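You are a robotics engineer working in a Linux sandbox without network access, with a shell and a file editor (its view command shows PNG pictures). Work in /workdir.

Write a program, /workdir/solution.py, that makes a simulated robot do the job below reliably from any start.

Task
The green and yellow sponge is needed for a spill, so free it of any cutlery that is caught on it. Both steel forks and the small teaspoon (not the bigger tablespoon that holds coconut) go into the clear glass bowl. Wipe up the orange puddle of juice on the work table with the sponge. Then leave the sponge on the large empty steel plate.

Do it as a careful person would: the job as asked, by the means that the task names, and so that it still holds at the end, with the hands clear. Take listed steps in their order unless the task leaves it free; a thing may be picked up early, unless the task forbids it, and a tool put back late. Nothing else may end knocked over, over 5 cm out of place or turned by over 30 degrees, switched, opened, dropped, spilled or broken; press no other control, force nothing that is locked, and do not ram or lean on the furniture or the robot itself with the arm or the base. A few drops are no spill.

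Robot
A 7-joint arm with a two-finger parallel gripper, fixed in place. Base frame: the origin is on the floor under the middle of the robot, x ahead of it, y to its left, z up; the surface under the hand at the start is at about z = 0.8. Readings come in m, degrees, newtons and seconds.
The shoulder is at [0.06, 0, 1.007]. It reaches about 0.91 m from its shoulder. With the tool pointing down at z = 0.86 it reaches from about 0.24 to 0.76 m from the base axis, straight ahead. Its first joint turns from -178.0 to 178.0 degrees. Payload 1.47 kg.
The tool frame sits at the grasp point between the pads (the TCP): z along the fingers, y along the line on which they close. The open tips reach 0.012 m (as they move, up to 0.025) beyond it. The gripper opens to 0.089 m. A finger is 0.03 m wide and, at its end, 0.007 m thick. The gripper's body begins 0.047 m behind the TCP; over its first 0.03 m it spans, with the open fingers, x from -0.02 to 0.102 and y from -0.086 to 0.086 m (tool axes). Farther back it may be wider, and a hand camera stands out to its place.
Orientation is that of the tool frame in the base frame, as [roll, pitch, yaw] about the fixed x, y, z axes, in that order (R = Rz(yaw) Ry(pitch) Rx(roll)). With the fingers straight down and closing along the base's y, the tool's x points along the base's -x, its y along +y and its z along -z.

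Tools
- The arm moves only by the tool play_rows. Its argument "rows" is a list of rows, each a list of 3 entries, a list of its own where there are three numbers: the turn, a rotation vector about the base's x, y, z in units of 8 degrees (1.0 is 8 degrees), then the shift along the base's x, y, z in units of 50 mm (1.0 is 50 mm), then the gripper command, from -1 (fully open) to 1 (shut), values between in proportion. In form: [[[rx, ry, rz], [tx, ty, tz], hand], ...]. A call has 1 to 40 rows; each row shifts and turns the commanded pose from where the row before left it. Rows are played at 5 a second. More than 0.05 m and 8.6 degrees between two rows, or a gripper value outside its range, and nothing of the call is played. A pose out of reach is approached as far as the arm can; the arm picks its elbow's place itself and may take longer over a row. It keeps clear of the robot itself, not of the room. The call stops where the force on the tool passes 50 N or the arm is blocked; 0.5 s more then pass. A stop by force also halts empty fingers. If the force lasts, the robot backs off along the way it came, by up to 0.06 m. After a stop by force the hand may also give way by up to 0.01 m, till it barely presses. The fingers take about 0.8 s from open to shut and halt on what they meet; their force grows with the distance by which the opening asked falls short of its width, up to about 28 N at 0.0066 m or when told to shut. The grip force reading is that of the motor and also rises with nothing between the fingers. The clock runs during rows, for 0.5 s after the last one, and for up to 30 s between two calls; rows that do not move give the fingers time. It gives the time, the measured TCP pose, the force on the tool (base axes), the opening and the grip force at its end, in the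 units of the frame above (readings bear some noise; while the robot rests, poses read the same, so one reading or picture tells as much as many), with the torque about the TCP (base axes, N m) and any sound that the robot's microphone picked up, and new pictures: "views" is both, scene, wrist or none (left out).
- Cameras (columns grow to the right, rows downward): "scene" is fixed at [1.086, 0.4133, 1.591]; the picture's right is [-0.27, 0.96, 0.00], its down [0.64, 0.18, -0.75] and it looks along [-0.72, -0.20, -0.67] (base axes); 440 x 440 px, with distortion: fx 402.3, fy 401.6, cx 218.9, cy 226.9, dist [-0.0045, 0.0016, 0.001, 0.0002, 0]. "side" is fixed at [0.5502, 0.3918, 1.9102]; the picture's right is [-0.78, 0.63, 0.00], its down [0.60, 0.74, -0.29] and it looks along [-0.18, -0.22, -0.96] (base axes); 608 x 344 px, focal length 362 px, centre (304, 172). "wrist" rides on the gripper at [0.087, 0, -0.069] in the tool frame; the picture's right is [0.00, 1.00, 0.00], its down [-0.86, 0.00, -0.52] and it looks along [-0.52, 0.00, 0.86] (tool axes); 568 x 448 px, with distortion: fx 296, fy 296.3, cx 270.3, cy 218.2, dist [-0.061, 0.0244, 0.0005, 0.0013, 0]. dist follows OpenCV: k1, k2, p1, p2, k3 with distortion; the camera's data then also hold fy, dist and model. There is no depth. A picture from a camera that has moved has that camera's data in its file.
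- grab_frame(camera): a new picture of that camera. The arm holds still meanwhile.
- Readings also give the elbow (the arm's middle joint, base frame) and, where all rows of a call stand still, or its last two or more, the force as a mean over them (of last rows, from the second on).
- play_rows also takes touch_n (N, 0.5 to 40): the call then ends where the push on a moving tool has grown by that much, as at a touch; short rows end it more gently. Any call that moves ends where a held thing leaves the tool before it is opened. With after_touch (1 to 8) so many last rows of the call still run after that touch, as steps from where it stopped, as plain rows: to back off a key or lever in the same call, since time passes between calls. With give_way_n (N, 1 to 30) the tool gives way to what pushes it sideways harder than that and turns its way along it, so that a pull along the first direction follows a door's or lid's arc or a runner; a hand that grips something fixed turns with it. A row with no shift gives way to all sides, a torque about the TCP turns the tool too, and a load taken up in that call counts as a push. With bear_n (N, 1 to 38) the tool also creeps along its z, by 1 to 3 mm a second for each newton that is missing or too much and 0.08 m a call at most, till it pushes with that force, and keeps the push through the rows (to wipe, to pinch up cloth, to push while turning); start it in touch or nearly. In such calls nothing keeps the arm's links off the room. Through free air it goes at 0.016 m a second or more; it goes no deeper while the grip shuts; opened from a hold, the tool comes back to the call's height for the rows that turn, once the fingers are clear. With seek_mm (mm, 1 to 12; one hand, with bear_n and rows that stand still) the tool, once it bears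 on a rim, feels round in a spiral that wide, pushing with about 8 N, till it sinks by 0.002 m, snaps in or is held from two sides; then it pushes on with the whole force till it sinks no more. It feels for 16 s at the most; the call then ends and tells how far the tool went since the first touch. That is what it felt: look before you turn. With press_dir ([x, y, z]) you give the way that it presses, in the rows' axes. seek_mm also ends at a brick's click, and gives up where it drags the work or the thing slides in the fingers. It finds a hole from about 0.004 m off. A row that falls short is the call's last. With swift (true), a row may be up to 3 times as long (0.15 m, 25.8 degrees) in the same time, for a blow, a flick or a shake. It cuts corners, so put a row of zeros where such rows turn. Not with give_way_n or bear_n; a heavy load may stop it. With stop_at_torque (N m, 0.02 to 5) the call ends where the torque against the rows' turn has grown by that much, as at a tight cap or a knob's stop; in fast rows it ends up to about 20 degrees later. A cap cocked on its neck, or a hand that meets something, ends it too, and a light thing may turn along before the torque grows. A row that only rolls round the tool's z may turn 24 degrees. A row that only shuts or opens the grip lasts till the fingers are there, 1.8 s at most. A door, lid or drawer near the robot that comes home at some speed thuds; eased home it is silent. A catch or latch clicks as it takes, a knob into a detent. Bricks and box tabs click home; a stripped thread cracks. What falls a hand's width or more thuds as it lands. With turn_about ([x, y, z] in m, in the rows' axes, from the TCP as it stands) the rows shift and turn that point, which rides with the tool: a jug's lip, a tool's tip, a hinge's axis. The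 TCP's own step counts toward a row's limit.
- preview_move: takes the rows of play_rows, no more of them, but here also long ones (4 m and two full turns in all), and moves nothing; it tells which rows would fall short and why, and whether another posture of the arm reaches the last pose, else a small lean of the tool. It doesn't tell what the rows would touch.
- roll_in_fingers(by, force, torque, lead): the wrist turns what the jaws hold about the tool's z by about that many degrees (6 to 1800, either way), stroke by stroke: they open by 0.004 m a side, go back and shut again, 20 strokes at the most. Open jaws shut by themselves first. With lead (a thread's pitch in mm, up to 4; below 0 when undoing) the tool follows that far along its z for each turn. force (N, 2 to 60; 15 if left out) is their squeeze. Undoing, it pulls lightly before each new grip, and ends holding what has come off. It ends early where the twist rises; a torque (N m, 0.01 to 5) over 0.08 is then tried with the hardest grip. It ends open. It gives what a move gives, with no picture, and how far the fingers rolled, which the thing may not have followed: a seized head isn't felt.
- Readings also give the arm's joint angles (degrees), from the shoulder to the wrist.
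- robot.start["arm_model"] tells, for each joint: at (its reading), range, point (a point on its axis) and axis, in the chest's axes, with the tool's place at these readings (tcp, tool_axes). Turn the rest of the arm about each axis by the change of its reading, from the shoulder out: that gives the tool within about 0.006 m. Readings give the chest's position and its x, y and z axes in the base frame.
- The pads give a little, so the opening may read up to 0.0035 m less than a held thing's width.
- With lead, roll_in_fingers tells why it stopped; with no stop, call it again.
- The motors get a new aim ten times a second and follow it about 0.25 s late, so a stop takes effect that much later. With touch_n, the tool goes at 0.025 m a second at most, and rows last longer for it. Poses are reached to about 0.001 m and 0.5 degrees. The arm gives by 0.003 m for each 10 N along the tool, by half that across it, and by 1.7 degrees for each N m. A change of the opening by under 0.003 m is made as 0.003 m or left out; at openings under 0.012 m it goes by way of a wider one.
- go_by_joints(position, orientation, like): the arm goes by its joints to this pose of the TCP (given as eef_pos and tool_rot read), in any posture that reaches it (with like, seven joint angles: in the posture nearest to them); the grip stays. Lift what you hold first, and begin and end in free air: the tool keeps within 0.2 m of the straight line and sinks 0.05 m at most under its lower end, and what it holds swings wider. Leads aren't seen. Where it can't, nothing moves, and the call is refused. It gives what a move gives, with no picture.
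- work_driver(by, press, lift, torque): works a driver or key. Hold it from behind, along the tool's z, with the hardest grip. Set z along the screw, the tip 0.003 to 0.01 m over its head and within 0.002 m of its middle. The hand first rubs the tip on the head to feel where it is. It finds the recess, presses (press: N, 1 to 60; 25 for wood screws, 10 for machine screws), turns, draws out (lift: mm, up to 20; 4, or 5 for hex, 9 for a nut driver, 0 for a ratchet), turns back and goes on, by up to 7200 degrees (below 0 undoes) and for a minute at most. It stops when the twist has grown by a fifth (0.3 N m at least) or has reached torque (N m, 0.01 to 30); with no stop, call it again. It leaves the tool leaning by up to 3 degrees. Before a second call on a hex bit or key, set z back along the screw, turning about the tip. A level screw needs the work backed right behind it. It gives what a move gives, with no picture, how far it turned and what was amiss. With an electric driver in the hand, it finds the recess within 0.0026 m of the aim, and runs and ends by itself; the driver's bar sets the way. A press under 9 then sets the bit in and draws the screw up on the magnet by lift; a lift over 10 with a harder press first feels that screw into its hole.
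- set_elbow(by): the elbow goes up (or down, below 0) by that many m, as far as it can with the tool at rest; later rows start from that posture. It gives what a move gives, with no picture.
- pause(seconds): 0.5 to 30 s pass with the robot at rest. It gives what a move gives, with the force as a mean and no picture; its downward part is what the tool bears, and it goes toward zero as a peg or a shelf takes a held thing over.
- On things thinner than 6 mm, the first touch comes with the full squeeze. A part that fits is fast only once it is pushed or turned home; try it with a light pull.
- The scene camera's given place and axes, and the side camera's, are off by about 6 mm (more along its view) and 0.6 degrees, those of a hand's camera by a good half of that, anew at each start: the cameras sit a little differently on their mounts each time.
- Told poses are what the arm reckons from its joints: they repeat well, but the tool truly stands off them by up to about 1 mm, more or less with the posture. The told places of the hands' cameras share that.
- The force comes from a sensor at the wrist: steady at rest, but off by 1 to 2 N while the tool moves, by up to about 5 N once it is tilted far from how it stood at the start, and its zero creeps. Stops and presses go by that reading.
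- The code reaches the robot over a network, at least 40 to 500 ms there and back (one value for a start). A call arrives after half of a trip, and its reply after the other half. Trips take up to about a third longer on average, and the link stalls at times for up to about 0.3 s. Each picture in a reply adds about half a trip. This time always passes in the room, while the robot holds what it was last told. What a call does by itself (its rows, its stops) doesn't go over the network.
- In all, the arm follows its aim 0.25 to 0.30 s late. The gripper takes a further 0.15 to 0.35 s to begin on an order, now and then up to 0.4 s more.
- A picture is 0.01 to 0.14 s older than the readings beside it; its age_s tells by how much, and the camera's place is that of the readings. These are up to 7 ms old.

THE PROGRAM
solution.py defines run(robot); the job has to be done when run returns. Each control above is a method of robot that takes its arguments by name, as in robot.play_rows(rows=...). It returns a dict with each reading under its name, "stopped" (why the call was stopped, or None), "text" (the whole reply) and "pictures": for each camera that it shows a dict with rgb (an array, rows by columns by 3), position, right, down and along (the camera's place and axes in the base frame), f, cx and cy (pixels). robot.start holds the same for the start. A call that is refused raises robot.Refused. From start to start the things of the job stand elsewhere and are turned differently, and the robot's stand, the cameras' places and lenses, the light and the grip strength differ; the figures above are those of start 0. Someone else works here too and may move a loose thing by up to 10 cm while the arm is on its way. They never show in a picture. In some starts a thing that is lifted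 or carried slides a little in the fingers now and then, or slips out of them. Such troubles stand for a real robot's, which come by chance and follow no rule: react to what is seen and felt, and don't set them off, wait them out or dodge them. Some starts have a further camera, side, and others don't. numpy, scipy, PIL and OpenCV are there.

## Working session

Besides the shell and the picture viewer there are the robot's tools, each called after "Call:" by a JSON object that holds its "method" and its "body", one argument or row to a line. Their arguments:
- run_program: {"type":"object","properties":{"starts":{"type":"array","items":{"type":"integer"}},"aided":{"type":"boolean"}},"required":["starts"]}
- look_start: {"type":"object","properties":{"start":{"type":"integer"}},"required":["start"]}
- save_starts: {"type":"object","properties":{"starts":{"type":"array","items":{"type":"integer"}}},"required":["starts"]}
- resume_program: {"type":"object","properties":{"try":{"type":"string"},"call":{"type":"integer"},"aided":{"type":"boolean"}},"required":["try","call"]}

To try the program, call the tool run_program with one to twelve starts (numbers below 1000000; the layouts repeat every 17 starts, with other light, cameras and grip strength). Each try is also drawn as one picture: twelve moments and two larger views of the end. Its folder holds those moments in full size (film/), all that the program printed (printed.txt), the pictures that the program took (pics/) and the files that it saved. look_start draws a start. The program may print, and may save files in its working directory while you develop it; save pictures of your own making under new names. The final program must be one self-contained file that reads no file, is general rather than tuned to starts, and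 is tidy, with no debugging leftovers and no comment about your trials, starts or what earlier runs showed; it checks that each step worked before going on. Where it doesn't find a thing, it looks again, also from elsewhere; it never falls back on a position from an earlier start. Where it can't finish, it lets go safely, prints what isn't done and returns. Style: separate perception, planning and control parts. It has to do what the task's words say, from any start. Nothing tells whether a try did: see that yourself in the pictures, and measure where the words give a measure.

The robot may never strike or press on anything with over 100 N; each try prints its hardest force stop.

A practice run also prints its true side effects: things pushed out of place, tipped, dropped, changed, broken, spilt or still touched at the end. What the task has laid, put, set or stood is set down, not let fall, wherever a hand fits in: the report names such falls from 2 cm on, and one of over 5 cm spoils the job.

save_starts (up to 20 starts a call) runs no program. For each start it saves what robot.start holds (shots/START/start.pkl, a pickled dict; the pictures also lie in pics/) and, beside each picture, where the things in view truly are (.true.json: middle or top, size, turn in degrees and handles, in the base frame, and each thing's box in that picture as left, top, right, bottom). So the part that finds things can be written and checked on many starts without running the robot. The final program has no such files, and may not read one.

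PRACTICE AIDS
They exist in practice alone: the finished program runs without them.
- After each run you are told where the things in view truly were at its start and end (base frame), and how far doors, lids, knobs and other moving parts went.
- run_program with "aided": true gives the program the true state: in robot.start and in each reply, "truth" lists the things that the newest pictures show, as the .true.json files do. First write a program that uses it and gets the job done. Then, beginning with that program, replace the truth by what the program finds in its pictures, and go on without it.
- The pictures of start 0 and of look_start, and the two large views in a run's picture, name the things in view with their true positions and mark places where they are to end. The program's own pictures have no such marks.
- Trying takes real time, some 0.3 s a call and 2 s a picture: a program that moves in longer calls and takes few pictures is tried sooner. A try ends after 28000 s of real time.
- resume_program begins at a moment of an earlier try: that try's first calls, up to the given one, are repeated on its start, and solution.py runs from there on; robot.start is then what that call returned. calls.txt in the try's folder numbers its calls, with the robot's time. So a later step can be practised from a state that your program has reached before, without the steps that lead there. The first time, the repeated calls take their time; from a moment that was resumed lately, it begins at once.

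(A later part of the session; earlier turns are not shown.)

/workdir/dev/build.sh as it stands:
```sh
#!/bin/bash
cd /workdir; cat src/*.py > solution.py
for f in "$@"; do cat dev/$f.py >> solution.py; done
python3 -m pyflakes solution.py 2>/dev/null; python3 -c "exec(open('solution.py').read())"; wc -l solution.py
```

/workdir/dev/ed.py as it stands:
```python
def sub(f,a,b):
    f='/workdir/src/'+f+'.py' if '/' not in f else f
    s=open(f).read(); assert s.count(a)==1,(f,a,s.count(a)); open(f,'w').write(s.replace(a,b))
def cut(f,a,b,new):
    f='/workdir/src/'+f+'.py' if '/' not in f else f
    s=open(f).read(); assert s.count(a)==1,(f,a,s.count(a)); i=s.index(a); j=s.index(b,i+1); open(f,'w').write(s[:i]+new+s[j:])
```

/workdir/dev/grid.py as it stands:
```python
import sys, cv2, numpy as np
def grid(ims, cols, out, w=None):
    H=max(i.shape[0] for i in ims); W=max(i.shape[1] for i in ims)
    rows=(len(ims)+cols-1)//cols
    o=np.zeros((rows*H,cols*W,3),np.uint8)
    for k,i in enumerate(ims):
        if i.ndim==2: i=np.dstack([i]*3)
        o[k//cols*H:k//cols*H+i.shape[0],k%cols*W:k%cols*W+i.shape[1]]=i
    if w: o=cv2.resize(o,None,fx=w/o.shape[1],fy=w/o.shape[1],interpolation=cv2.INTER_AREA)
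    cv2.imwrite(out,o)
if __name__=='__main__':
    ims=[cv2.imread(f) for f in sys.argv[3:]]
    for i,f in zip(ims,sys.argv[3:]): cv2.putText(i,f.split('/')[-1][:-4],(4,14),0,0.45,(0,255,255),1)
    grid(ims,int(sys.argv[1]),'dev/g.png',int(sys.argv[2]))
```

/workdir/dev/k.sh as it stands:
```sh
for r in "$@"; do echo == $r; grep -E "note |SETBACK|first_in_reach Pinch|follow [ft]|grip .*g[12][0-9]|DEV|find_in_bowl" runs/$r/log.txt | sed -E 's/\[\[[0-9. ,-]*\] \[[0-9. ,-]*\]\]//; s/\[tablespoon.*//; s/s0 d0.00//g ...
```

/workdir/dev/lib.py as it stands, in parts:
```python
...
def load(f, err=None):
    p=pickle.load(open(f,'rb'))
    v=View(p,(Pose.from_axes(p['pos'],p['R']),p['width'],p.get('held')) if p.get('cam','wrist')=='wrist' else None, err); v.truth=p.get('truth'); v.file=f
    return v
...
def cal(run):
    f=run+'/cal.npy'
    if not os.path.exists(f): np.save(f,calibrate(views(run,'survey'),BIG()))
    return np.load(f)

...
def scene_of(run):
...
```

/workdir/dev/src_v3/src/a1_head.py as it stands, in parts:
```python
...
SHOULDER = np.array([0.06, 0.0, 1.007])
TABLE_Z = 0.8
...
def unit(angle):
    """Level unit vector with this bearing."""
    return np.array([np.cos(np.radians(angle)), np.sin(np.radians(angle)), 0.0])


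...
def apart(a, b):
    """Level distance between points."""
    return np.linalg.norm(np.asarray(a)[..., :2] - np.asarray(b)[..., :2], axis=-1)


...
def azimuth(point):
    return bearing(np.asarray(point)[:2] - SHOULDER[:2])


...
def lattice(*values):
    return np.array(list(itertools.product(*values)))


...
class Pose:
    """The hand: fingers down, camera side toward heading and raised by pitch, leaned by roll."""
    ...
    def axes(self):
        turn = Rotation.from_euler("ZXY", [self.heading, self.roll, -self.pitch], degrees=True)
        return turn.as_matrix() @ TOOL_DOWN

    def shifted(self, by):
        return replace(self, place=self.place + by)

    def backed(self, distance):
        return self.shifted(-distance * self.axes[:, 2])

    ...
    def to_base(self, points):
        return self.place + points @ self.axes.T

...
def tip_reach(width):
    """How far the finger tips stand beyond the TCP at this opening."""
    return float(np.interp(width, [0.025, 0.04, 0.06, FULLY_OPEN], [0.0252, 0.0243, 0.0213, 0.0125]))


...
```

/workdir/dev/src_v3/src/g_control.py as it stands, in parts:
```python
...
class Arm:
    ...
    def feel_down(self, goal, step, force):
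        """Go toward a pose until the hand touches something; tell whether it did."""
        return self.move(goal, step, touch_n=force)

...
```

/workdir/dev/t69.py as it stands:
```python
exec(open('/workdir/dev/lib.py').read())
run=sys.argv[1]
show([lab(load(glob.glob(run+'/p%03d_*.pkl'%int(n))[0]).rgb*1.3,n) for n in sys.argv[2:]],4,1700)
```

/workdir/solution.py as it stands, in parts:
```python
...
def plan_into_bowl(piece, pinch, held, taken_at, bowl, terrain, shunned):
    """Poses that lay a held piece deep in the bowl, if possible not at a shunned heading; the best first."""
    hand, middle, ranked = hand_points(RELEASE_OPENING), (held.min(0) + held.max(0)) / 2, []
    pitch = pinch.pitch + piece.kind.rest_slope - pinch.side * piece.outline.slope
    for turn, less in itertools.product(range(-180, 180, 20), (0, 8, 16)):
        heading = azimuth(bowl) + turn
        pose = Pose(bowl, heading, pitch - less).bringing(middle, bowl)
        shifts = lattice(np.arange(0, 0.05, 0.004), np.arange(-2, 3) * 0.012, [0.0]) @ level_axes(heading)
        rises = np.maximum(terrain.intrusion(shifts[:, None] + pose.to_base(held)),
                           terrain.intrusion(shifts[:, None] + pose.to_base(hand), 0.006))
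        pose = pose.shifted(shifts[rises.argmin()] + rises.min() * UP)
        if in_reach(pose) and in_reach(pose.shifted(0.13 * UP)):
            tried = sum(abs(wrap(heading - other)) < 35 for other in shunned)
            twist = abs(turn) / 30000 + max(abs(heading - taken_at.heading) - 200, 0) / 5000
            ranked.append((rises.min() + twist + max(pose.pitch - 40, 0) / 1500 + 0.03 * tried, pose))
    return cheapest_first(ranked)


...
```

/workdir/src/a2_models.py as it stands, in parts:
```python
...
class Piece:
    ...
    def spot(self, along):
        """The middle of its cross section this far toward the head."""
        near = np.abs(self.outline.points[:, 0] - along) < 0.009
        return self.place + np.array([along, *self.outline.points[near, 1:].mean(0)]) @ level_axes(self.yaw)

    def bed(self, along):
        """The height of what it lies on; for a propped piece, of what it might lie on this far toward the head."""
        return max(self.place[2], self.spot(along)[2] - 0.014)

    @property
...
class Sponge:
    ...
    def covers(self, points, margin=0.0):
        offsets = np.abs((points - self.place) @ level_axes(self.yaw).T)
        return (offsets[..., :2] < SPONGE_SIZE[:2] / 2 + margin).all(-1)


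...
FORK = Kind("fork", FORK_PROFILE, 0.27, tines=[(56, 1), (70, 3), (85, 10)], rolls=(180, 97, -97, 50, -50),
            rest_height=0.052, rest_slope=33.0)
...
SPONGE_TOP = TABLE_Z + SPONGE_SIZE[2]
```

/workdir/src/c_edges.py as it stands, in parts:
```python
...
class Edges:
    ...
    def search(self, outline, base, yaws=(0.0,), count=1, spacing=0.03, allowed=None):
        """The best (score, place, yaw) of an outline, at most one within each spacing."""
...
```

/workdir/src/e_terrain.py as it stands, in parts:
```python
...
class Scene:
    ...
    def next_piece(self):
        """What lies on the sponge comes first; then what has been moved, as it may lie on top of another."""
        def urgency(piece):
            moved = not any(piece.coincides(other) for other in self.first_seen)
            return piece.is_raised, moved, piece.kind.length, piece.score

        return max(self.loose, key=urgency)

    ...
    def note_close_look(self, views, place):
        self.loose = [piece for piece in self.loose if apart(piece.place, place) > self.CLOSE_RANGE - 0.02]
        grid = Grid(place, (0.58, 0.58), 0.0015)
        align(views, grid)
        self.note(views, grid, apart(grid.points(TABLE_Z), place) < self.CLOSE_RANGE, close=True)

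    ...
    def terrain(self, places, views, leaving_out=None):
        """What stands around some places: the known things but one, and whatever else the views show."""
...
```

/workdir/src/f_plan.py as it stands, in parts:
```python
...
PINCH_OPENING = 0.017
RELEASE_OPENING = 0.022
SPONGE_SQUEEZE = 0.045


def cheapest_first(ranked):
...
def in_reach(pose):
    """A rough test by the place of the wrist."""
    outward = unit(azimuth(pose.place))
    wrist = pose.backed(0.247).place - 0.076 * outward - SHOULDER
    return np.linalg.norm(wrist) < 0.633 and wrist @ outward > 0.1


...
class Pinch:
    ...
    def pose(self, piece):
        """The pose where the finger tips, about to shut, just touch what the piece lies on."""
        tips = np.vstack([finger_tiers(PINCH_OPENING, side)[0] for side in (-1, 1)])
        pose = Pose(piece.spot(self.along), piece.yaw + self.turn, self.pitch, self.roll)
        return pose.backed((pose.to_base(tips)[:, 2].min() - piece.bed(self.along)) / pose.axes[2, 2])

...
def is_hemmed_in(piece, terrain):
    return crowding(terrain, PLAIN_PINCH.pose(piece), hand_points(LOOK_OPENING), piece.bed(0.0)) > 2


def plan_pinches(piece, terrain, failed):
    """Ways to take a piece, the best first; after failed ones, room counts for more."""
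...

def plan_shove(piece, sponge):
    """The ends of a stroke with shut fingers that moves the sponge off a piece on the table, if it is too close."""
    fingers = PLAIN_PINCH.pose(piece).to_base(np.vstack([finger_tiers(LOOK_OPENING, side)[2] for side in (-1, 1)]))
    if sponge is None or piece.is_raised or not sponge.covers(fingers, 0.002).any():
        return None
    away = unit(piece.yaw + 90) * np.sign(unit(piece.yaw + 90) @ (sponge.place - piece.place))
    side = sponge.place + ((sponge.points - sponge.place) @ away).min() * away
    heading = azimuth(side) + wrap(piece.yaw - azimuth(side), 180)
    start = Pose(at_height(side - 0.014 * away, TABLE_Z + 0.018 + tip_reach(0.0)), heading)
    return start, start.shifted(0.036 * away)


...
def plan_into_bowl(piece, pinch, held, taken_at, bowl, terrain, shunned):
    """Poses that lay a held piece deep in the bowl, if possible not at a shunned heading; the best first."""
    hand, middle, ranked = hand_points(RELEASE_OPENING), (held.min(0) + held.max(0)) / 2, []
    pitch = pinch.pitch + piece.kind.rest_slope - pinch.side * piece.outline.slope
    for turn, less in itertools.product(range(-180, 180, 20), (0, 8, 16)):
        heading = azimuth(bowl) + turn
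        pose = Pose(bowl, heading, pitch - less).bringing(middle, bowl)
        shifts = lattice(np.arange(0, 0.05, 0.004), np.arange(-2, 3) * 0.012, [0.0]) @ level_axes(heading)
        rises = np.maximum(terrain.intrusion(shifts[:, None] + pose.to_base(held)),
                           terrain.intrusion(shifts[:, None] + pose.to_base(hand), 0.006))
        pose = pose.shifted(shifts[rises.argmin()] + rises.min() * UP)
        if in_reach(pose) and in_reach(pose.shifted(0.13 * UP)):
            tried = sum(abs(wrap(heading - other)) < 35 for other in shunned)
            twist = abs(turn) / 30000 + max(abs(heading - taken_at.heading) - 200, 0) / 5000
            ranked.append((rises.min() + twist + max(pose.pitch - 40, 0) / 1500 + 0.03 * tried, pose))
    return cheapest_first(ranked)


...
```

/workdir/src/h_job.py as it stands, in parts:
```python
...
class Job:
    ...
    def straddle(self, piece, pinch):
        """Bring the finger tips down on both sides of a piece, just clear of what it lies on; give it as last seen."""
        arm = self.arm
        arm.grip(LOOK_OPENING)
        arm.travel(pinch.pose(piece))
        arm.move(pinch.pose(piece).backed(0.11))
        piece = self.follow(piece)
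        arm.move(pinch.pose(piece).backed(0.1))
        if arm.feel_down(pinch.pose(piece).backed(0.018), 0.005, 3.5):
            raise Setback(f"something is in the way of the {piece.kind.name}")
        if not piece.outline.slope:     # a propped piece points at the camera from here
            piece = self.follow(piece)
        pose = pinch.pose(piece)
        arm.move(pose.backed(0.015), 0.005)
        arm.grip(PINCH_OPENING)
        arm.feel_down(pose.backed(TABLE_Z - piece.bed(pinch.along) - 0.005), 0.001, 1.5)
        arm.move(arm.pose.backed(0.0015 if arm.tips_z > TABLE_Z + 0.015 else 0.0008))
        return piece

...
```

```bash
cd /workdir && python3 dev/t69.py runs/034_start41009 14 17 18 19 && bash dev/k.sh 034_start41011 034_start41014 | cut -c1-170
```

```text
== 034_start41011
  30.3 note   [fork(0.64 [0.393, -0.024, 0.828] -89) fork(0.63 [0.562, 0.074, 0.8] -160) teaspoon(0.62 [0.356, -0.027, 0.828] -88)] 
  67.8 first_in_reach Pinch(along=-0.003, turn=180, pitch=0, roll=0) 
  75.4 follow fork(0.66 [0.393, -0.022, 0.828] -89 o0) 
  81.0 follow fork(0.45 [0.393, -0.021, 0.828] -90 o0) 
  89.8 grip  Pose([0.393, -0.018, 0.858] h91 p-0 r0) w0.0084 g21.2
  97.1 DEV SLIP Pose([0.396, -0.02, 0.893] h95 p12 r-0)
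  98.0 SETBACK what the hand held has slipped out Pose([0.396, -0.02, 0.893] h95 p12 r-0) w0.0000 g16.4
 116.7 note   [fork(0.63 [0.562, 0.074, 0.8] -160) fork(0.77 [0.421, -0.023, 0.8] -88) teaspoon(0.86 [0.356, -0.027, 0.828] -92)] 
 148.1 first_in_reach Pinch(along=-0.003, turn=180, pitch=0, roll=0) 
 154.8 follow teaspoon(0.74 [0.355, -0.027, 0.828] -90 o0) 
 160.2 follow teaspoon(0.67 [0.355, -0.029, 0.828] -90 o0) 
 168.9 grip  Pose([0.356, -0.026, 0.858] h91 p-0 r0) w0.0068 g20.2
 175.8 DEV SLIP Pose([0.335, -0.01, 0.907] h87 p-12 r0)
 176.8 SETBACK what the hand held has slipped out Pose([0.335, -0.01, 0.907] h87 p-12 r0) w0.0000 g16.7
 196.6 note   [fork(0.63 [0.562, 0.074, 0.8] -160) teaspoon(0.87 [0.305, -0.008, 0.8] -118) fork(0.71 [0.415, -0.023, 0.8] -83)s14 d0.08] 
 235.4 first_in_reach Pinch(along=-0.03, turn=180, pitch=0, roll=0) 
 243.7 follow fork(0.66 [0.419, -0.019, 0.8] -88)s14 d0.08 
 257.4 grip  Pose([0.417, 0.01, 0.851] h92 p-0 r0) w0.0000 g17.0
 258.9 SETBACK the fingers missed the fork Pose([0.417, 0.01, 0.851] h92 p-0 r0) w0.0168 g0.1
 277.5 note   [fork(0.63 [0.562, 0.074, 0.8] -160) teaspoon(0.84 [0.303, -0.008, 0.8] -118) fork(0.76 [0.419, -0.025, 0.8] -87)s8 d0.08] 
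 317.5 grip  Pose([0.43, -0.021, 1.037] h-3 p31 r-0) w0.0000 g16.9
 335.7 SETBACK room had to be made for taking the fork Pose([0.383, -0.019, 0.843] h-87 p-0 r0) w0.0000 g17.0
 347.9 note   [fork(0.63 [0.562, 0.074, 0.8] -160) fork(0.77 [0.419, -0.023, 0.8] -87)s11 d0.08 teaspoon(0.75 [0.294, -0.003, 0.8] -110)] 
 377.7 first_in_reach Pinch(along=-0.016, turn=180, pitch=0, roll=0) 
 385.2 follow fork(0.86 [0.419, -0.019, 0.8] -88)s11 d0.08 
 402.2 grip  Pose([0.419, -0.004, 0.826] h92 p0 r0) w0.0092 g20.7
 458.0 find_in_bowl fork(0.33 [0.445, -0.402, 0.852] -153)s21 d0.00 
 493.7 SETBACK the arm fell short of a pose Pose([-0.043, -0.009, 1.035] h-355 p31 r0) w0.0220 g0.0
 498.2 SETBACK the arm finds no way to a pose Pose([-0.389, -0.039, 1.12] h-175 p-0 r-0) w0.0220 g0.1
 509.0 SETBACK the arm finds no way to a pose Pose([0.509, -0.028, 1.12] h-4 p0 r-0) w0.0220 g0.1
 511.6 grip  Pose([0.509, -0.028, 1.12] h-4 p0 r0) w0.0000 g15.3
 528.3 SETBACK room had to be made for taking the teaspoon Pose([0.319, -0.014, 0.843] h70 p-0 r-0) w0.0000 g16.2
 547.5 note   [fork(0.63 [0.562, 0.074, 0.8] -160) teaspoon(0.79 [0.295, -0.004, 0.8] -108)] 
 565.5 first_in_reach Pinch(along=-0.003, turn=180, pitch=0, roll=0) 
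 572.5 follow teaspoon(0.80 [0.294, -0.003, 0.8] -112 o0) 
 578.0 follow teaspoon(0.45 [0.294, -0.004, 0.8] -110 o0) 
 587.4 grip  Pose([0.295, -0.001, 0.827] h71 p-0 r-0) w0.0068 g20.1
 614.2 find_in_bowl teaspoon(0.60 [0.401, -0.428, 0.826] 120)s22 d0.00 
== 034_start41014
  27.4 note   [fork(0.66 [0.511, -0.017, 0.8] -114) fork(0.64 [0.394, -0.024, 0.828] -90) teaspoon(0.66 [0.356, -0.029, 0.828] -88)] 
  64.0 first_in_reach Pinch(along=-0.003, turn=180, pitch=0, roll=0) 
  71.8 follow fork(0.68 [0.392, -0.024, 0.828] -90 o0) 
  77.6 follow fork(0.51 [0.393, -0.022, 0.828] -89 o0) 
  87.4 grip  Pose([0.393, -0.019, 0.857] h91 p-0 r0) w0.0083 g24.1
  95.3 DEV SLIP Pose([0.387, -0.044, 0.917] h113 p-10 r0)
  96.3 SETBACK what the hand held has slipped out Pose([0.387, -0.044, 0.917] h113 p-10 r0) w0.0000 g18.7
 116.7 note   [fork(0.71 [0.509, -0.019, 0.8] -114) teaspoon(0.81 [0.358, -0.027, 0.828] -90) fork(0.68 [0.398, -0.062, 0.8] -70)s25 d0.08] 
 156.3 first_in_reach Pinch(along=-0.045, turn=180, pitch=0, roll=0) 
 165.6 follow fork(0.40 [0.397, -0.059, 0.8] -70)s25 d0.08 
 183.5 grip  Pose([0.381, -0.017, 0.858] h110 p0 r0) w0.0104 g24.1
 211.2 find_in_bowl fork(0.41 [0.318, -0.319, 0.852] 114)s21 d0.00 
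 229.1 first_in_reach Pinch(along=-0.003, turn=180, pitch=0, roll=0) 
 236.7 follow teaspoon(0.85 [0.357, -0.03, 0.828] -90 o0) 
 242.4 follow teaspoon(0.69 [0.357, -0.032, 0.828] -88 o0) 
 251.9 grip  Pose([0.357, -0.029, 0.858] h92 p0 r0) w0.0068 g23.5
 259.4 DEV SLIP Pose([0.37, -0.046, 0.899] h107 p3 r-0)
 260.4 SETBACK what the hand held has slipped out Pose([0.37, -0.046, 0.899] h107 p3 r-0) w0.0000 g19.1
 281.9 note   [teaspoon(0.93 [0.373, -0.07, 0.8] -80)s20 d0.08 fork(0.67 [0.509, -0.019, 0.8] -114)] 
 321.1 first_in_reach Pinch(along=-0.03, turn=180, pitch=0, roll=0) 
 330.3 follow teaspoon(0.98 [0.372, -0.069, 0.8] -80)s20 d0.08 
 345.1 grip  Pose([0.367, -0.04, 0.857] h101 p-0 r0) w0.0083 g23.6
 403.9 SETBACK the teaspoon does not go down into the bowl Pose([0.268, -0.252, 0.873] h111 p-11 r-0) w0.0083 g23.5
 440.6 note   [teaspoon(0.85 [0.374, -0.069, 0.8] -80)s20 d0.08 fork(0.64 [0.509, -0.019, 0.8] -114)] 
 474.5 first_in_reach Pinch(along=-0.03, turn=180, pitch=0, roll=0) 
 483.0 follow teaspoon(0.90 [0.372, -0.068, 0.8] -80)s20 d0.08 
 497.4 grip  Pose([0.367, -0.039, 0.858] h100 p-0 r0) w0.0083 g23.4
 504.8 DEV SLIP Pose([0.397, -0.038, 0.897] h100 p-14 r-0)
 505.8 SETBACK what the hand held has slipped out Pose([0.397, -0.038, 0.897] h100 p-14 r-0) w0.0000 g19.4
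 525.1 note   [fork(0.75 [0.51, -0.017, 0.8] -114)] 
 548.7 first_in_reach Pinch(along=-0.003, turn=180, pitch=0, roll=0) 
 558.3 follow fork(0.81 [0.51, -0.018, 0.8] -114 o0) 
 564.0 follow fork(0.61 [0.509, -0.017, 0.8] -114 o0) 
 574.2 grip  Pose([0.51, -0.014, 0.826] h66 p0 r-0) w0.0081 g24.0
 598.5 find_in_bowl fork(0.62 [0.328, -0.242, 0.852] -154)s26 d0.13 
 626.7 note   [teaspoon(0.54 [0.412, -0.05, 0.8] -96)] 
 654.1 grip  Pose([0.421, -0.046, 1.037] h-7 p31 r-0) w0.0000 g19.5
 672.8 SETBACK room had to be made for taking the teaspoon Pose([0.383, -0.025, 0.843] h-94 p-0 r0) w0.0000 g19.5
 685.9 note   [teaspoon(0.68 [0.409, -0.052, 0.8] -92)] 
 702.7 first_in_reach Pinch(along=-0.003, turn=180, pitch=0, roll=0) 
 710.2 follow teaspoon(0.91 [0.409, -0.052, 0.8] -93 o0) 
 716.0 follow teaspoon(0.67 [0.409, -0.054, 0.8] -94 o0) 
 726.4 grip  Pose([0.41, -0.05, 0.826] h86 p-0 r0) w0.0068 g23.1
 730.8 SETBACK what the hand held has slipped out Pose([0.414, -0.068, 0.938] h74 p-0 r-0) w0.0000 g19.3
 748.2 note   [teaspoon(0.79 [0.398, 0.018, 0.8] -108)] 
 776.8 grip  Pose([0.407, 0.004, 1.036] h1 p31 r-0) w0.0000 g19.8
 793.2 SETBACK room had to be made for taking the teaspoon Pose([0.353, -0.026, 0.844] h74 p0 r0) w0.0000 g19.0
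 812.5 note   [teaspoon(0.78 [0.398, 0.016, 0.8] -108)] 
 829.8 first_in_reach Pinch(along=-0.003, turn=180, pitch=0, roll=0) 
 838.5 follow teaspoon(0.74 [0.397, 0.015, 0.8] -108 o0) 
 844.3 follow teaspoon(0.70 [0.397, 0.014, 0.8] -104 o0) 
 854.6 grip  Pose([0.399, 0.017, 0.826] h75 p-0 r-0) w0.0068 g23.7
 881.6 find_in_bowl teaspoon(0.60 [0.323, -0.288, 0.826] 159)s13 d0.00 
```

View /workdir/dev/g.png

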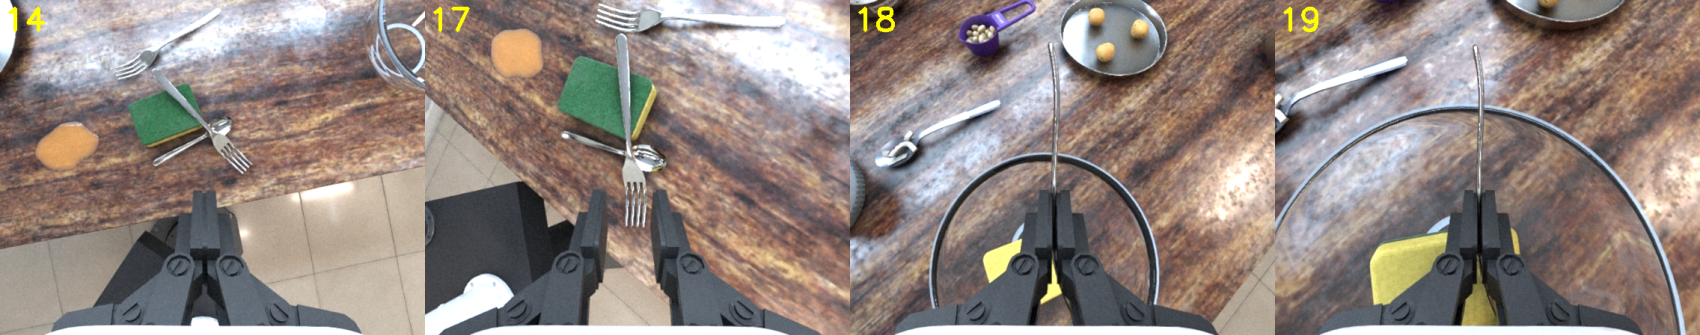

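```bash
cd /workdir && awk '$1>455 && $1<512' runs/034_start41011/log.txt | cut -c1-420; grep -h "REFUSED" runs/0[23]*/log.txt | cut -c1-330 | head -20
```

```text
 458.0    pic 40 checkbowl 
 458.0 find_in_bowl fork(0.33 [0.445, -0.402, 0.852] -153 o-1)s21 d0.00 
 475.6    pic 41 pickup 
 493.7 SETBACK the arm fell short of a pose Pose([-0.043, -0.009, 1.035] h-355 p31 r0) F[-0.4, 0.4, 0.0] w0.0220 g0.0
 493.7    GLIDE FAILED Pose([-0.043, -0.009, 1.035] h-355 p31 r0) -> Pose([0.011, -0.004, 1.036] h-355 p31 r0) [-45.7, 60.1, -148.3, 142.9, 8.7, 118.6, 142.9]
 493.7 REFUSED it found no way there; nothing moved {'position': [0.011352833649909772, -0.003923695423626413, 1.0360471437343797], 'orientation': [180.0, -31.000000000000007, 4.611277521485697], 'like': [-175.38872247851432, -30, 0, 120, 0, 60, np.float64(179.99999999999997)]}
 493.7 take_posture False [-45.7, 60.1, -148.3, 142.9, 8.7, 118.6, 142.9]
 498.2 take_posture True [-169.6, -4.4, -5.1, 96.6, -0.6, 87.9, 0.4]
 498.2 REFUSED it found no way there; nothing moved {'position': [0.011352833649909772, -0.003923695423626413, 1.0360471437343797], 'orientation': [180.0, -31.000000000000007, 4.611277521485697], 'like': [-175.38872247851432, -30, 0, 120, 0, 60, np.float64(179.99999999999997)]}
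 498.2 take_posture False [-169.6, -4.4, -5.1, 96.6, -0.6, 87.9, 0.4]
 498.2 SETBACK the arm finds no way to a pose Pose([-0.389, -0.039, 1.12] h-175 p-0 r-0) F[0.2, 0.9, 0.1] w0.0220 g0.1
 498.2    pic 42 pickup 
 505.8    GLIDE FAILED Pose([0.364, -0.019, 1.036] h-3 p31 r0) -> Pose([0.363, -0.02, 1.036] h-4 p31 r0) [-67.0, -84.9, 34.0, 156.7, 58.8, 83.8, -48.6]
 505.8 REFUSED it found no way there; nothing moved {'position': [0.3632970588617438, -0.019968488582952817, 1.0360471437343797], 'orientation': [180.0, -31.000000000000007, -3.7668063910311567], 'like': [-3.7668063910311567, -30, 0, 120, 0, 60, np.float64(0.0)]}
 505.8 take_posture False [-67.0, -84.9, 34.0, 156.7, 58.8, 83.8, -48.6]
 509.0 take_posture True [-4.8, -4.7, 1.3, 97.0, 0.0, 87.6, 0.0]
 509.0 REFUSED it found no way there; nothing moved {'position': [0.3632970588617438, -0.019968488582952817, 1.0360471437343797], 'orientation': [180.0, -31.000000000000007, -3.7668063910311567], 'like': [-3.7668063910311567, -30, 0, 120, 0, 60, np.float64(0.0)]}
 509.0 take_posture False [-4.8, -4.7, 1.3, 97.0, 0.0, 87.6, 0.0]
 509.0 SETBACK the arm finds no way to a pose Pose([0.509, -0.028, 1.12] h-4 p0 r-0) F[-0.1, 0.7, 0.3] w0.0220 g0.1
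 509.0    pic 43 pickup 
 511.6 grip  Pose([0.509, -0.028, 1.12] h-4 p0 r0) F[-0.2, 0.4, 0.1] w0.0000 g15.3
 235.5 REFUSED it found no way there; nothing moved {'position': [0.5307846767026422, -0.03255184293337771, 1.02], 'orientation': [179.99999999999997, -32.999999999999986, -143.91142215433507], 'like': [-3.95535276993882, -30, 0, 120, 0, 60, 139.95606938439624]}
 493.7 REFUSED it found no way there; nothing moved {'position': [0.011352833649909772, -0.003923695423626413, 1.0360471437343797], 'orientation': [180.0, -31.000000000000007, 4.611277521485697], 'like': [-175.38872247851432, -30, 0, 120, 0, 60, np.float64(179.99999999999997)]}
 498.2 REFUSED it found no way there; nothing moved {'position': [0.011352833649909772, -0.003923695423626413, 1.0360471437343797], 'orientation': [180.0, -31.000000000000007, 4.611277521485697], 'like': [-175.38872247851432, -30, 0, 120, 0, 60, np.float64(179.99999999999997)]}
 505.8 REFUSED it found no way there; nothing moved {'position': [0.3632970588617438, -0.019968488582952817, 1.0360471437343797], 'orientation': [180.0, -31.000000000000007, -3.7668063910311567], 'like': [-3.7668063910311567, -30, 0, 120, 0, 60, np.float64(0.0)]}
 509.0 REFUSED it found no way there; nothing moved {'position': [0.3632970588617438, -0.019968488582952817, 1.0360471437343797], 'orientation': [180.0, -31.000000000000007, -3.7668063910311567], 'like': [-3.7668063910311567, -30, 0, 120, 0, 60, np.float64(0.0)]}
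```

```bash
cd /workdir && awk '$1>344 && $1<405' runs/034_start41014/log.txt | cut -c1-200; ls runs/034_start41014/*dishshift* | tr '\n' ' ' | sed 's#runs/034_start41014/##g'
```

```text
 345.1 grip  Pose([0.367, -0.04, 0.857] h101 p-0 r0) F[0.1, -0.8, 0.3] w0.0083 g23.6
 346.7 first_in_reach Pose([0.342, -0.258, 0.864] h10 p-12 r0) 
 346.7 carry 17 [17, 17, 21, 17, 15] Pose([0.342, -0.258, 0.952] h10 p-12 r0)
 352.7    pic 30 dishshift 
 352.7 dish_shift [0.002, 0.004, 0.0] 
 352.7 go_over Pose([0.344, -0.254, 0.864] h10 p-12 r0) 
 357.9 feel_down False Pose([0.344, -0.254, 0.883] h11 p-11 r0) F[0.0, -0.6, 0.4] w0.0083 g23.3 goal z 0.884
 361.0 feel_down True Pose([0.344, -0.254, 0.866] h11 p-11 r0) F[-0.8, -0.7, 0.3] w0.0083 g23.8 goal z 0.849
 361.0    pic 31 dishshift 
 361.0 dish_shift None 
 361.0 first_in_reach Pose([0.299, -0.239, 0.865] h71 p-12 r0) 
 361.0 carry 11 [15, 16, 16] Pose([0.299, -0.239, 0.962] h71 p-12 r0)
 365.7    pic 32 dishshift 
 365.7 dish_shift [-0.002, 0.004, 0.0] 
 365.7 go_over Pose([0.297, -0.235, 0.865] h71 p-12 r0) 
 371.2 feel_down False Pose([0.297, -0.235, 0.884] h71 p-12 r0) F[0.1, -0.5, 0.4] w0.0083 g23.5 goal z 0.885
 374.6 feel_down True Pose([0.297, -0.235, 0.864] h71 p-12 r0) F[0.1, -0.5, -0.1] w0.0083 g24.4 goal z 0.850
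 374.6    pic 33 dishshift 
 374.6 dish_shift None 
 374.6 first_in_reach Pose([0.353, -0.279, 0.87] h-29 p-12 r0) 
 374.6 carry 17 [16, 15, 16, 16, 15] Pose([0.353, -0.279, 0.951] h-29 p-12 r0)
 380.5    pic 34 dishshift 
 380.5 dish_shift [0.002, -0.006, 0.0] 
 380.5 go_over Pose([0.355, -0.285, 0.87] h-29 p-12 r0) 
 385.5 feel_down False Pose([0.355, -0.286, 0.89] h-29 p-12 r0) F[-0.1, -0.5, 0.2] w0.0083 g23.9 goal z 0.890
 388.8 feel_down True Pose([0.355, -0.286, 0.869] h-28 p-11 r-0) F[0.3, -0.5, 0.4] w0.0083 g24.6 goal z 0.855
 388.8    pic 35 dishshift 
 388.8 dish_shift None 
 388.8 first_in_reach Pose([0.272, -0.257, 0.865] h111 p-12 r0) 
 388.8 carry 22 [15, 16, 15, 17, 17, 18] Pose([0.272, -0.257, 0.976] h111 p-12 r0)
 395.8    pic 36 dishshift 
 395.8 dish_shift [-0.004, 0.004, 0.0] 
 395.8 go_over Pose([0.268, -0.253, 0.865] h111 p-12 r0) 
 401.6 feel_down False Pose([0.268, -0.254, 0.884] h111 p-11 r-0) F[0.0, -0.5, 0.4] w0.0083 g23.7 goal z 0.885
 403.9 feel_down True Pose([0.268, -0.252, 0.873] h111 p-11 r-0) F[0.1, -0.4, -0.1] w0.0083 g23.5 goal z 0.850
 403.9    pic 37 dishshift 
 403.9 dish_shift None 
 403.9 SETBACK the teaspoon does not go down into the bowl Pose([0.268, -0.252, 0.873] h111 p-11 r-0) F[0.1, -0.4, -0.1] w0.0083 g23.5
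p018_dishshift.pkl p019_dishshift.pkl p030_dishshift.pkl p031_dishshift.pkl p032_dishshift.pkl p033_dishshift.pkl p034_dishshift.pkl p035_dishshift.pkl p036_dishshift.pkl p037_dishshift.pkl p049_dishshift.pkl p050_dishshift.pkl p072_dishshift.pkl p073_dishshift.pkl 
```

```bash
cd /workdir && cat > dev/t71.py <<'E'
import glob,re,math
rows=[]
for f in sorted(glob.glob('runs/0[23]*/log.txt')):
    L=open(f).read().split('\n')
    for i,l in enumerate(L[:-3]):
        m=re.search(r'feel_down \w+ Pose\(\[([-\d.]+), ([-\d.]+), ([-\d.]+)\] h(-?\d+) p(-?\d+)',l)
        if m and 'dishshift' in L[i+1] and 'dish_shift' in L[i+2]:
            z,p=float(m[3]),float(m[5]); cz=z+0.069*math.cos(math.radians(p))+0.087*math.sin(math.radians(p))
            rows.append((round(cz,3),p,z,L[i+2].split('dish_shift')[1].strip(),f[5:20]))
rows.sort()
print(len(rows))
for r in rows[:22]: print(r)
print([r for r in rows[22:] if r[3]=='None'])
E
python3 dev/t71.py; python3 - <<'E'
import pickle,glob
f=sorted(glob.glob('/workdir/shots/*/start.pkl'))[0]
d=pickle.load(open(f,'rb'))
print(d['arm_model'])
E
```

```text
227
(0.906, 0.0, 0.837, '[0.0, 0.0, 0.0]', '025_start1715/l')
(0.907, 0.0, 0.838, '[0.0, -0.002, 0.0]', '025_start1713/l')
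(0.907, 0.0, 0.838, '[0.0, 0.0, 0.0]', '025_start1714/l')
(0.907, 0.0, 0.838, '[0.002, 0.002, 0.0]', '025_start1716/l')
(0.911, -0.0, 0.842, '[0.0, 0.0, 0.0]', '029_start2015/l')
(0.912, 0.0, 0.843, 'None', '029_start3101/l')
(0.912, 0.0, 0.843, 'None', '029_start3101/l')
(0.912, -0.0, 0.843, 'None', '029_start3101/l')
(0.912, 0.0, 0.843, 'None', '029_start3101/l')
(0.912, -0.0, 0.843, 'None', '029_start3101/l')
(0.912, 0.0, 0.843, 'None', '029_start3101/l')
(0.912, 0.0, 0.843, '[-0.002, -0.002, 0.0]', '028_start2012/l')
(0.912, -0.0, 0.843, '[0.0, -0.002, 0.0]', '023_start1701/l')
(0.912, -0.0, 0.843, '[0.0, -0.002, 0.0]', '029_start2017/l')
(0.912, 0.0, 0.843, '[0.0, 0.0, 0.0]', '024_start1702/l')
(0.912, -0.0, 0.843, '[0.0, 0.0, 0.0]', '024_start1705/l')
(0.912, 0.0, 0.843, '[0.0, 0.0, 0.0]', '024_start1708/l')
(0.912, 0.0, 0.843, '[0.0, 0.0, 0.0]', '024_start1711/l')
(0.912, 0.0, 0.843, '[0.0, 0.0, 0.0]', '028_start2001/l')
(0.912, 0.0, 0.843, '[0.0, 0.0, 0.0]', '028_start2003/l')
(0.912, 0.0, 0.843, '[0.0, 0.0, 0.0]', '028_start2010/l')
(0.912, -0.0, 0.843, '[0.0, 0.0, 0.0]', '028_start2011/l')
[(0.913, -12.0, 0.864, 'None', '034_start41014/'), (0.913, -0.0, 0.844, 'None', '029_start3101/l'), (0.913, 0.0, 0.844, 'None', '029_start3101/l'), (0.913, -0.0, 0.844, 'None', '029_start3101/l'), (0.913, 0.0, 0.844, 'None', '029_start3101/l'), (0.913, 0.0, 0.844, 'None', '029_start3101/l'), (0.914, -0.0, 0.845, 'None', '029_start3101/l'), (0.914, -0.0, 0.845, 'None', '029_start3101/l'), (0.917, -11.0, 0.866, 'None', '034_start41014/'), (0.92, -11.0, 0.869, 'None', '034_start41014/'), (0.924, -11.0, 0.873, 'None', '034_start41014/')]
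{'at': [62.49, 2.97, 0.32, 87.38, 0.0, 89.64, -117.17], 'range': [[-175.0, 175.0], [-116.0, 118.0], [-175.0, 175.0], [-3.0, 181.0], [-175.0, 175.0], [-95.0, 178.0], [-175.0, 175.0]], 'point': [[0.06, 0.0, 0.0], [0.06, 0.0, 0.0], [0.067, 0.0135, 0.2926], [0.091, 0.0601, 0.2899], [0.2478, 0.3652, 0.3653], [0.2478, 0.3652, 0.3653], [0.2825, 0.4328, 0.2683]], 'axis': [[0.0, 0.0, 1.0], [-0.8869, 0.4619, 0.0], [0.024, 0.046, 0.9987], [-0.8894, 0.4571, 0.0003], [0.457, 0.8894, -0.0062], [-0.8894, 0.4571, 0.0004], [-0.0002, 0.0003, -1.0]], 'slides': [False, False, False, False, False, False, False], 'tcp': [0.2824, 0.4328, 0.1185], 'tool_axes': [[-1.0, 0.0004, 0.0002], [0.0004, 1.0, 0.0003], [-0.0002, 0.0003, -1.0]]}
```

```bash
cd /workdir && cp -r src dev/src_v4 && cat > /tmp/e.py <<'E'
exec(open('/workdir/dev/ed.py').read())
sub('a2_models','''        return max(self.place[2], self.spot(along)[2] - 0.014)
''','''        if not self.outline.slope:
            return self.place[2]
        return max(self.place[2], *(self.spot(along + step)[2] - 0.009 for step in (-0.012, 0.012)))
''')
sub('f_plan','''    outward = unit(azimuth(pose.place))
    options = (pose.shifted(shift * outward) for shift in sorted(np.arange(-30, 31) / 100, key=abs))
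    return''','''    shifts = [shift for shift in np.arange(-30, 31) / 100 if apart(pose.place, SHOULDER) + shift > 0.1]
    options = (pose.shifted(shift * unit(azimuth(pose.place))) for shift in sorted(shifts, key=abs))
    return''')
sub('f_plan','''def plan_shove(piece, sponge):''','''def deepest(pose, sponge):
    """A pinch carried on to just below the table's top, or the sponge's if the fingers would else take that along."""
    gap = pose.to_base(lattice(np.linspace(-0.015, 0.015, 5), np.linspace(-0.5, 0.5, 5) * PINCH_OPENING,
                               [tip_reach(PINCH_OPENING)]))
    floor = SPONGE_TOP - 0.002 if sponge is not None and sponge.covers(gap).any() else TABLE_Z - 0.005
    return pose.backed((gap[:, 2].min() - floor) / pose.axes[2, 2])


def plan_shove(piece, sponge):''')
sub('f_plan','''Pose(bowl, heading, pitch - less).bringing''','''Pose(bowl, heading, max(pitch - less, LEAST_BOWL_PITCH)).bringing''')
sub('f_plan','''SPONGE_SQUEEZE = 0.045
''','''SPONGE_SQUEEZE = 0.045
LEAST_BOWL_PITCH = 9.0      # keeps the camera high enough above the rim to see it
''')
sub('h_job','''arm.feel_down(pose.backed(TABLE_Z - piece.bed(pinch.along) - 0.005), 0.001, 1.5)''','''arm.feel_down(deepest(pose, self.scene.sponge), 0.001, 1.5)''')
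E
python3 /tmp/e.py; sed -i 's/for r in rows\[:22\]: print(r)/for r in [r for r in rows if r[0]>0.925][:12]: print(r)/' dev/t71.py; python3 dev/t71.py | cut -c1-100
cat > dev/t72.py <<'E'
exec(open('/workdir/dev/lib.py').read())
for run,pair,at in (('runs/034_start41009',(12,13),(0.396,0.268)),('runs/034_start41014',(12,13),(0.387,-0.044)),('runs/031_start40009',(12,13),(0.39,-0.02))):
    fs=sorted(glob.glob(run+'/p*_*.pkl'))
    L=lambda n: load([f for f in fs if '/p%03d_'%n in f][0],cal(run))
    S=scene_of(run); S.first_seen=list(S.loose)
    S.loose=[p for p in S.loose if not (p.kind is FORK and p.is_raised)]
    S.note_close_look([L(n) for n in pair],np.array([*at,0.9]))
    print(run,[(p.kind.name,p.outline.slope,round(p.score,2),p.place.round(3).tolist(),round(p.yaw)) for p in S.loose])
    p=S.next_piece()
    T=S.terrain([p.place],S.survey_views,p); ps=plan_pinches(p,T,[])[:4]; print(is_hemmed_in(p,T))
    for q in ps: print(q, q.pose(p).place.round(3), deepest(q.pose(p),S.sponge).place.round(3), p.spot(q.along).round(3))
E
python3 dev/t72.py
```

```text
227
(0.928, -15.0, 0.884, '[0.002, -0.004, 0.0]', '034_start41013/')
(0.932, 9.0, 0.85, '[0.002, 0.0, 0.0]', '034_start41012/')
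(0.937, 9.0, 0.855, '[0.0, 0.0, 0.0]', '025_start1716/l')
(0.938, 9.0, 0.856, '[0.0, 0.0, 0.0]', '026_start1716/l')
(0.939, 9.0, 0.857, '[0.0, 0.0, 0.0]', '025_start1715/l')
(0.94, 9.0, 0.858, '[0.002, 0.0, 0.0]', '025_start1717/l')
(0.94, 9.0, 0.858, '[0.002, 0.0, 0.0]', '028_start2003/l')
(0.94, 9.0, 0.858, '[0.002, 0.0, 0.0]', '032_start41005/')
(0.941, 9.0, 0.859, '[0.0, 0.0, 0.0]', '025_start1713/l')
(0.941, 9.0, 0.859, '[0.0, 0.0, 0.0]', '034_start41013/')
(0.942, 9.0, 0.86, '[0.0, 0.0, 0.0]', '024_start1708/l')
(0.942, 9.0, 0.86, '[0.0, 0.0, 0.0]', '028_start2005/l')
[(0.913, -12.0, 0.864, 'None', '034_start41014/'), (0.913, -0.0, 0.844, 'None', '029_start3101/l'), 
runs/034_start41009 [('fork', 0.0, 0.67, [0.476, 0.344, 0.8], 159), ('teaspoon', 0.0, 0.77, [0.366, 0.224, 0.8], 332), ('fork', 18.0, 0.72, [0.398, 0.226, 0.8], 259)]
True
Pinch(along=-0.03, turn=180, pitch=0, roll=0) [0.403 0.255 0.854] [0.403 0.255 0.855] [0.403 0.255 0.836]
Pinch(along=-0.045, turn=180, pitch=0, roll=0) [0.406 0.27  0.857] [0.406 0.27  0.855] [0.406 0.27  0.839]
Pinch(along=-0.03, turn=180, pitch=12, roll=0) [0.402 0.251 0.856] [0.402 0.251 0.858] [0.403 0.255 0.836]
Pinch(along=-0.03, turn=180, pitch=0, roll=9) [0.406 0.255 0.856] [0.406 0.255 0.856] [0.403 0.255 0.836]
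runs/034_start41014 [('fork', 0.0, 0.71, [0.509, -0.018, 0.8], 246), ('teaspoon', 0.0, 0.81, [0.359, -0.026, 0.828], 269), ('fork', 22.5, 0.68, [0.399, -0.062, 0.8], 290)]
True
Pinch(along=-0.03, turn=180, pitch=0, roll=0) [ 0.389 -0.034  0.862] [ 0.389 -0.034  0.855] [ 0.389 -0.034  0.844]
Pinch(along=-0.045, turn=180, pitch=0, roll=0) [ 0.383 -0.019  0.866] [ 0.383 -0.019  0.855] [ 0.383 -0.019  0.847]
Pinch(along=-0.016, turn=180, pitch=0, roll=0) [ 0.393 -0.047  0.859] [ 0.393 -0.047  0.855] [ 0.393 -0.047  0.84 ]
Pinch(along=-0.03, turn=180, pitch=12, roll=0) [ 0.39  -0.038  0.865] [ 0.39  -0.036  0.858] [ 0.389 -0.034  0.844]
runs/031_start40009 [('fork', 0.0, 0.59, [0.695, -0.027, 0.8], 160), ('fork', 22.5, 0.7, [0.395, -0.048, 0.8], 302), ('teaspoon', 0.0, 0.66, [0.361, -0.027, 0.828], 264)]
True
Pinch(along=-0.03, turn=180, pitch=0, roll=0) [ 0.379 -0.022  0.862] [ 0.379 -0.022  0.855] [ 0.379 -0.022  0.844]
Pinch(along=-0.045, turn=180, pitch=0, roll=0) [ 0.371 -0.01   0.866] [ 0.371 -0.01   0.855] [ 0.371 -0.01   0.847]
Pinch(along=-0.016, turn=180, pitch=0, roll=0) [ 0.386 -0.034  0.859] [ 0.386 -0.034  0.855] [ 0.386 -0.034  0.84 ]
Pinch(along=-0.03, turn=180, pitch=12, roll=0) [ 0.381 -0.026  0.865] [ 0.38  -0.025  0.858] [ 0.379 -0.022  0.844]
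```

```bash
cd /workdir && cat > /tmp/e.py <<'E'
exec(open('/workdir/dev/ed.py').read())
sub('f_plan','''    pitch = pinch.pitch + piece.kind.rest_slope - pinch.side * piece.outline.slope
    for turn, less in itertools.product(range(-180, 180, 20), (0, 8, 16)):
''','''    at_rest = pinch.pitch + piece.kind.rest_slope - pinch.side * piece.outline.slope
    pitches = dict.fromkeys(max(at_rest - less, LEAST_BOWL_PITCH) for less in (0, 8, 16))
    for turn, pitch in itertools.product(range(-180, 180, 20), pitches):
''')
sub('f_plan','Pose(bowl, heading, max(pitch - less, LEAST_BOWL_PITCH)).bringing','Pose(bowl, heading, pitch).bringing')
E
python3 /tmp/e.py; awk 'length>120{print FILENAME": "FNR}' src/*.py; dev/build.sh && cp solution.py dev/final_v3.py && dev/build.sh hooks twist
```

```text
1852 solution.py
1980 solution.py
```

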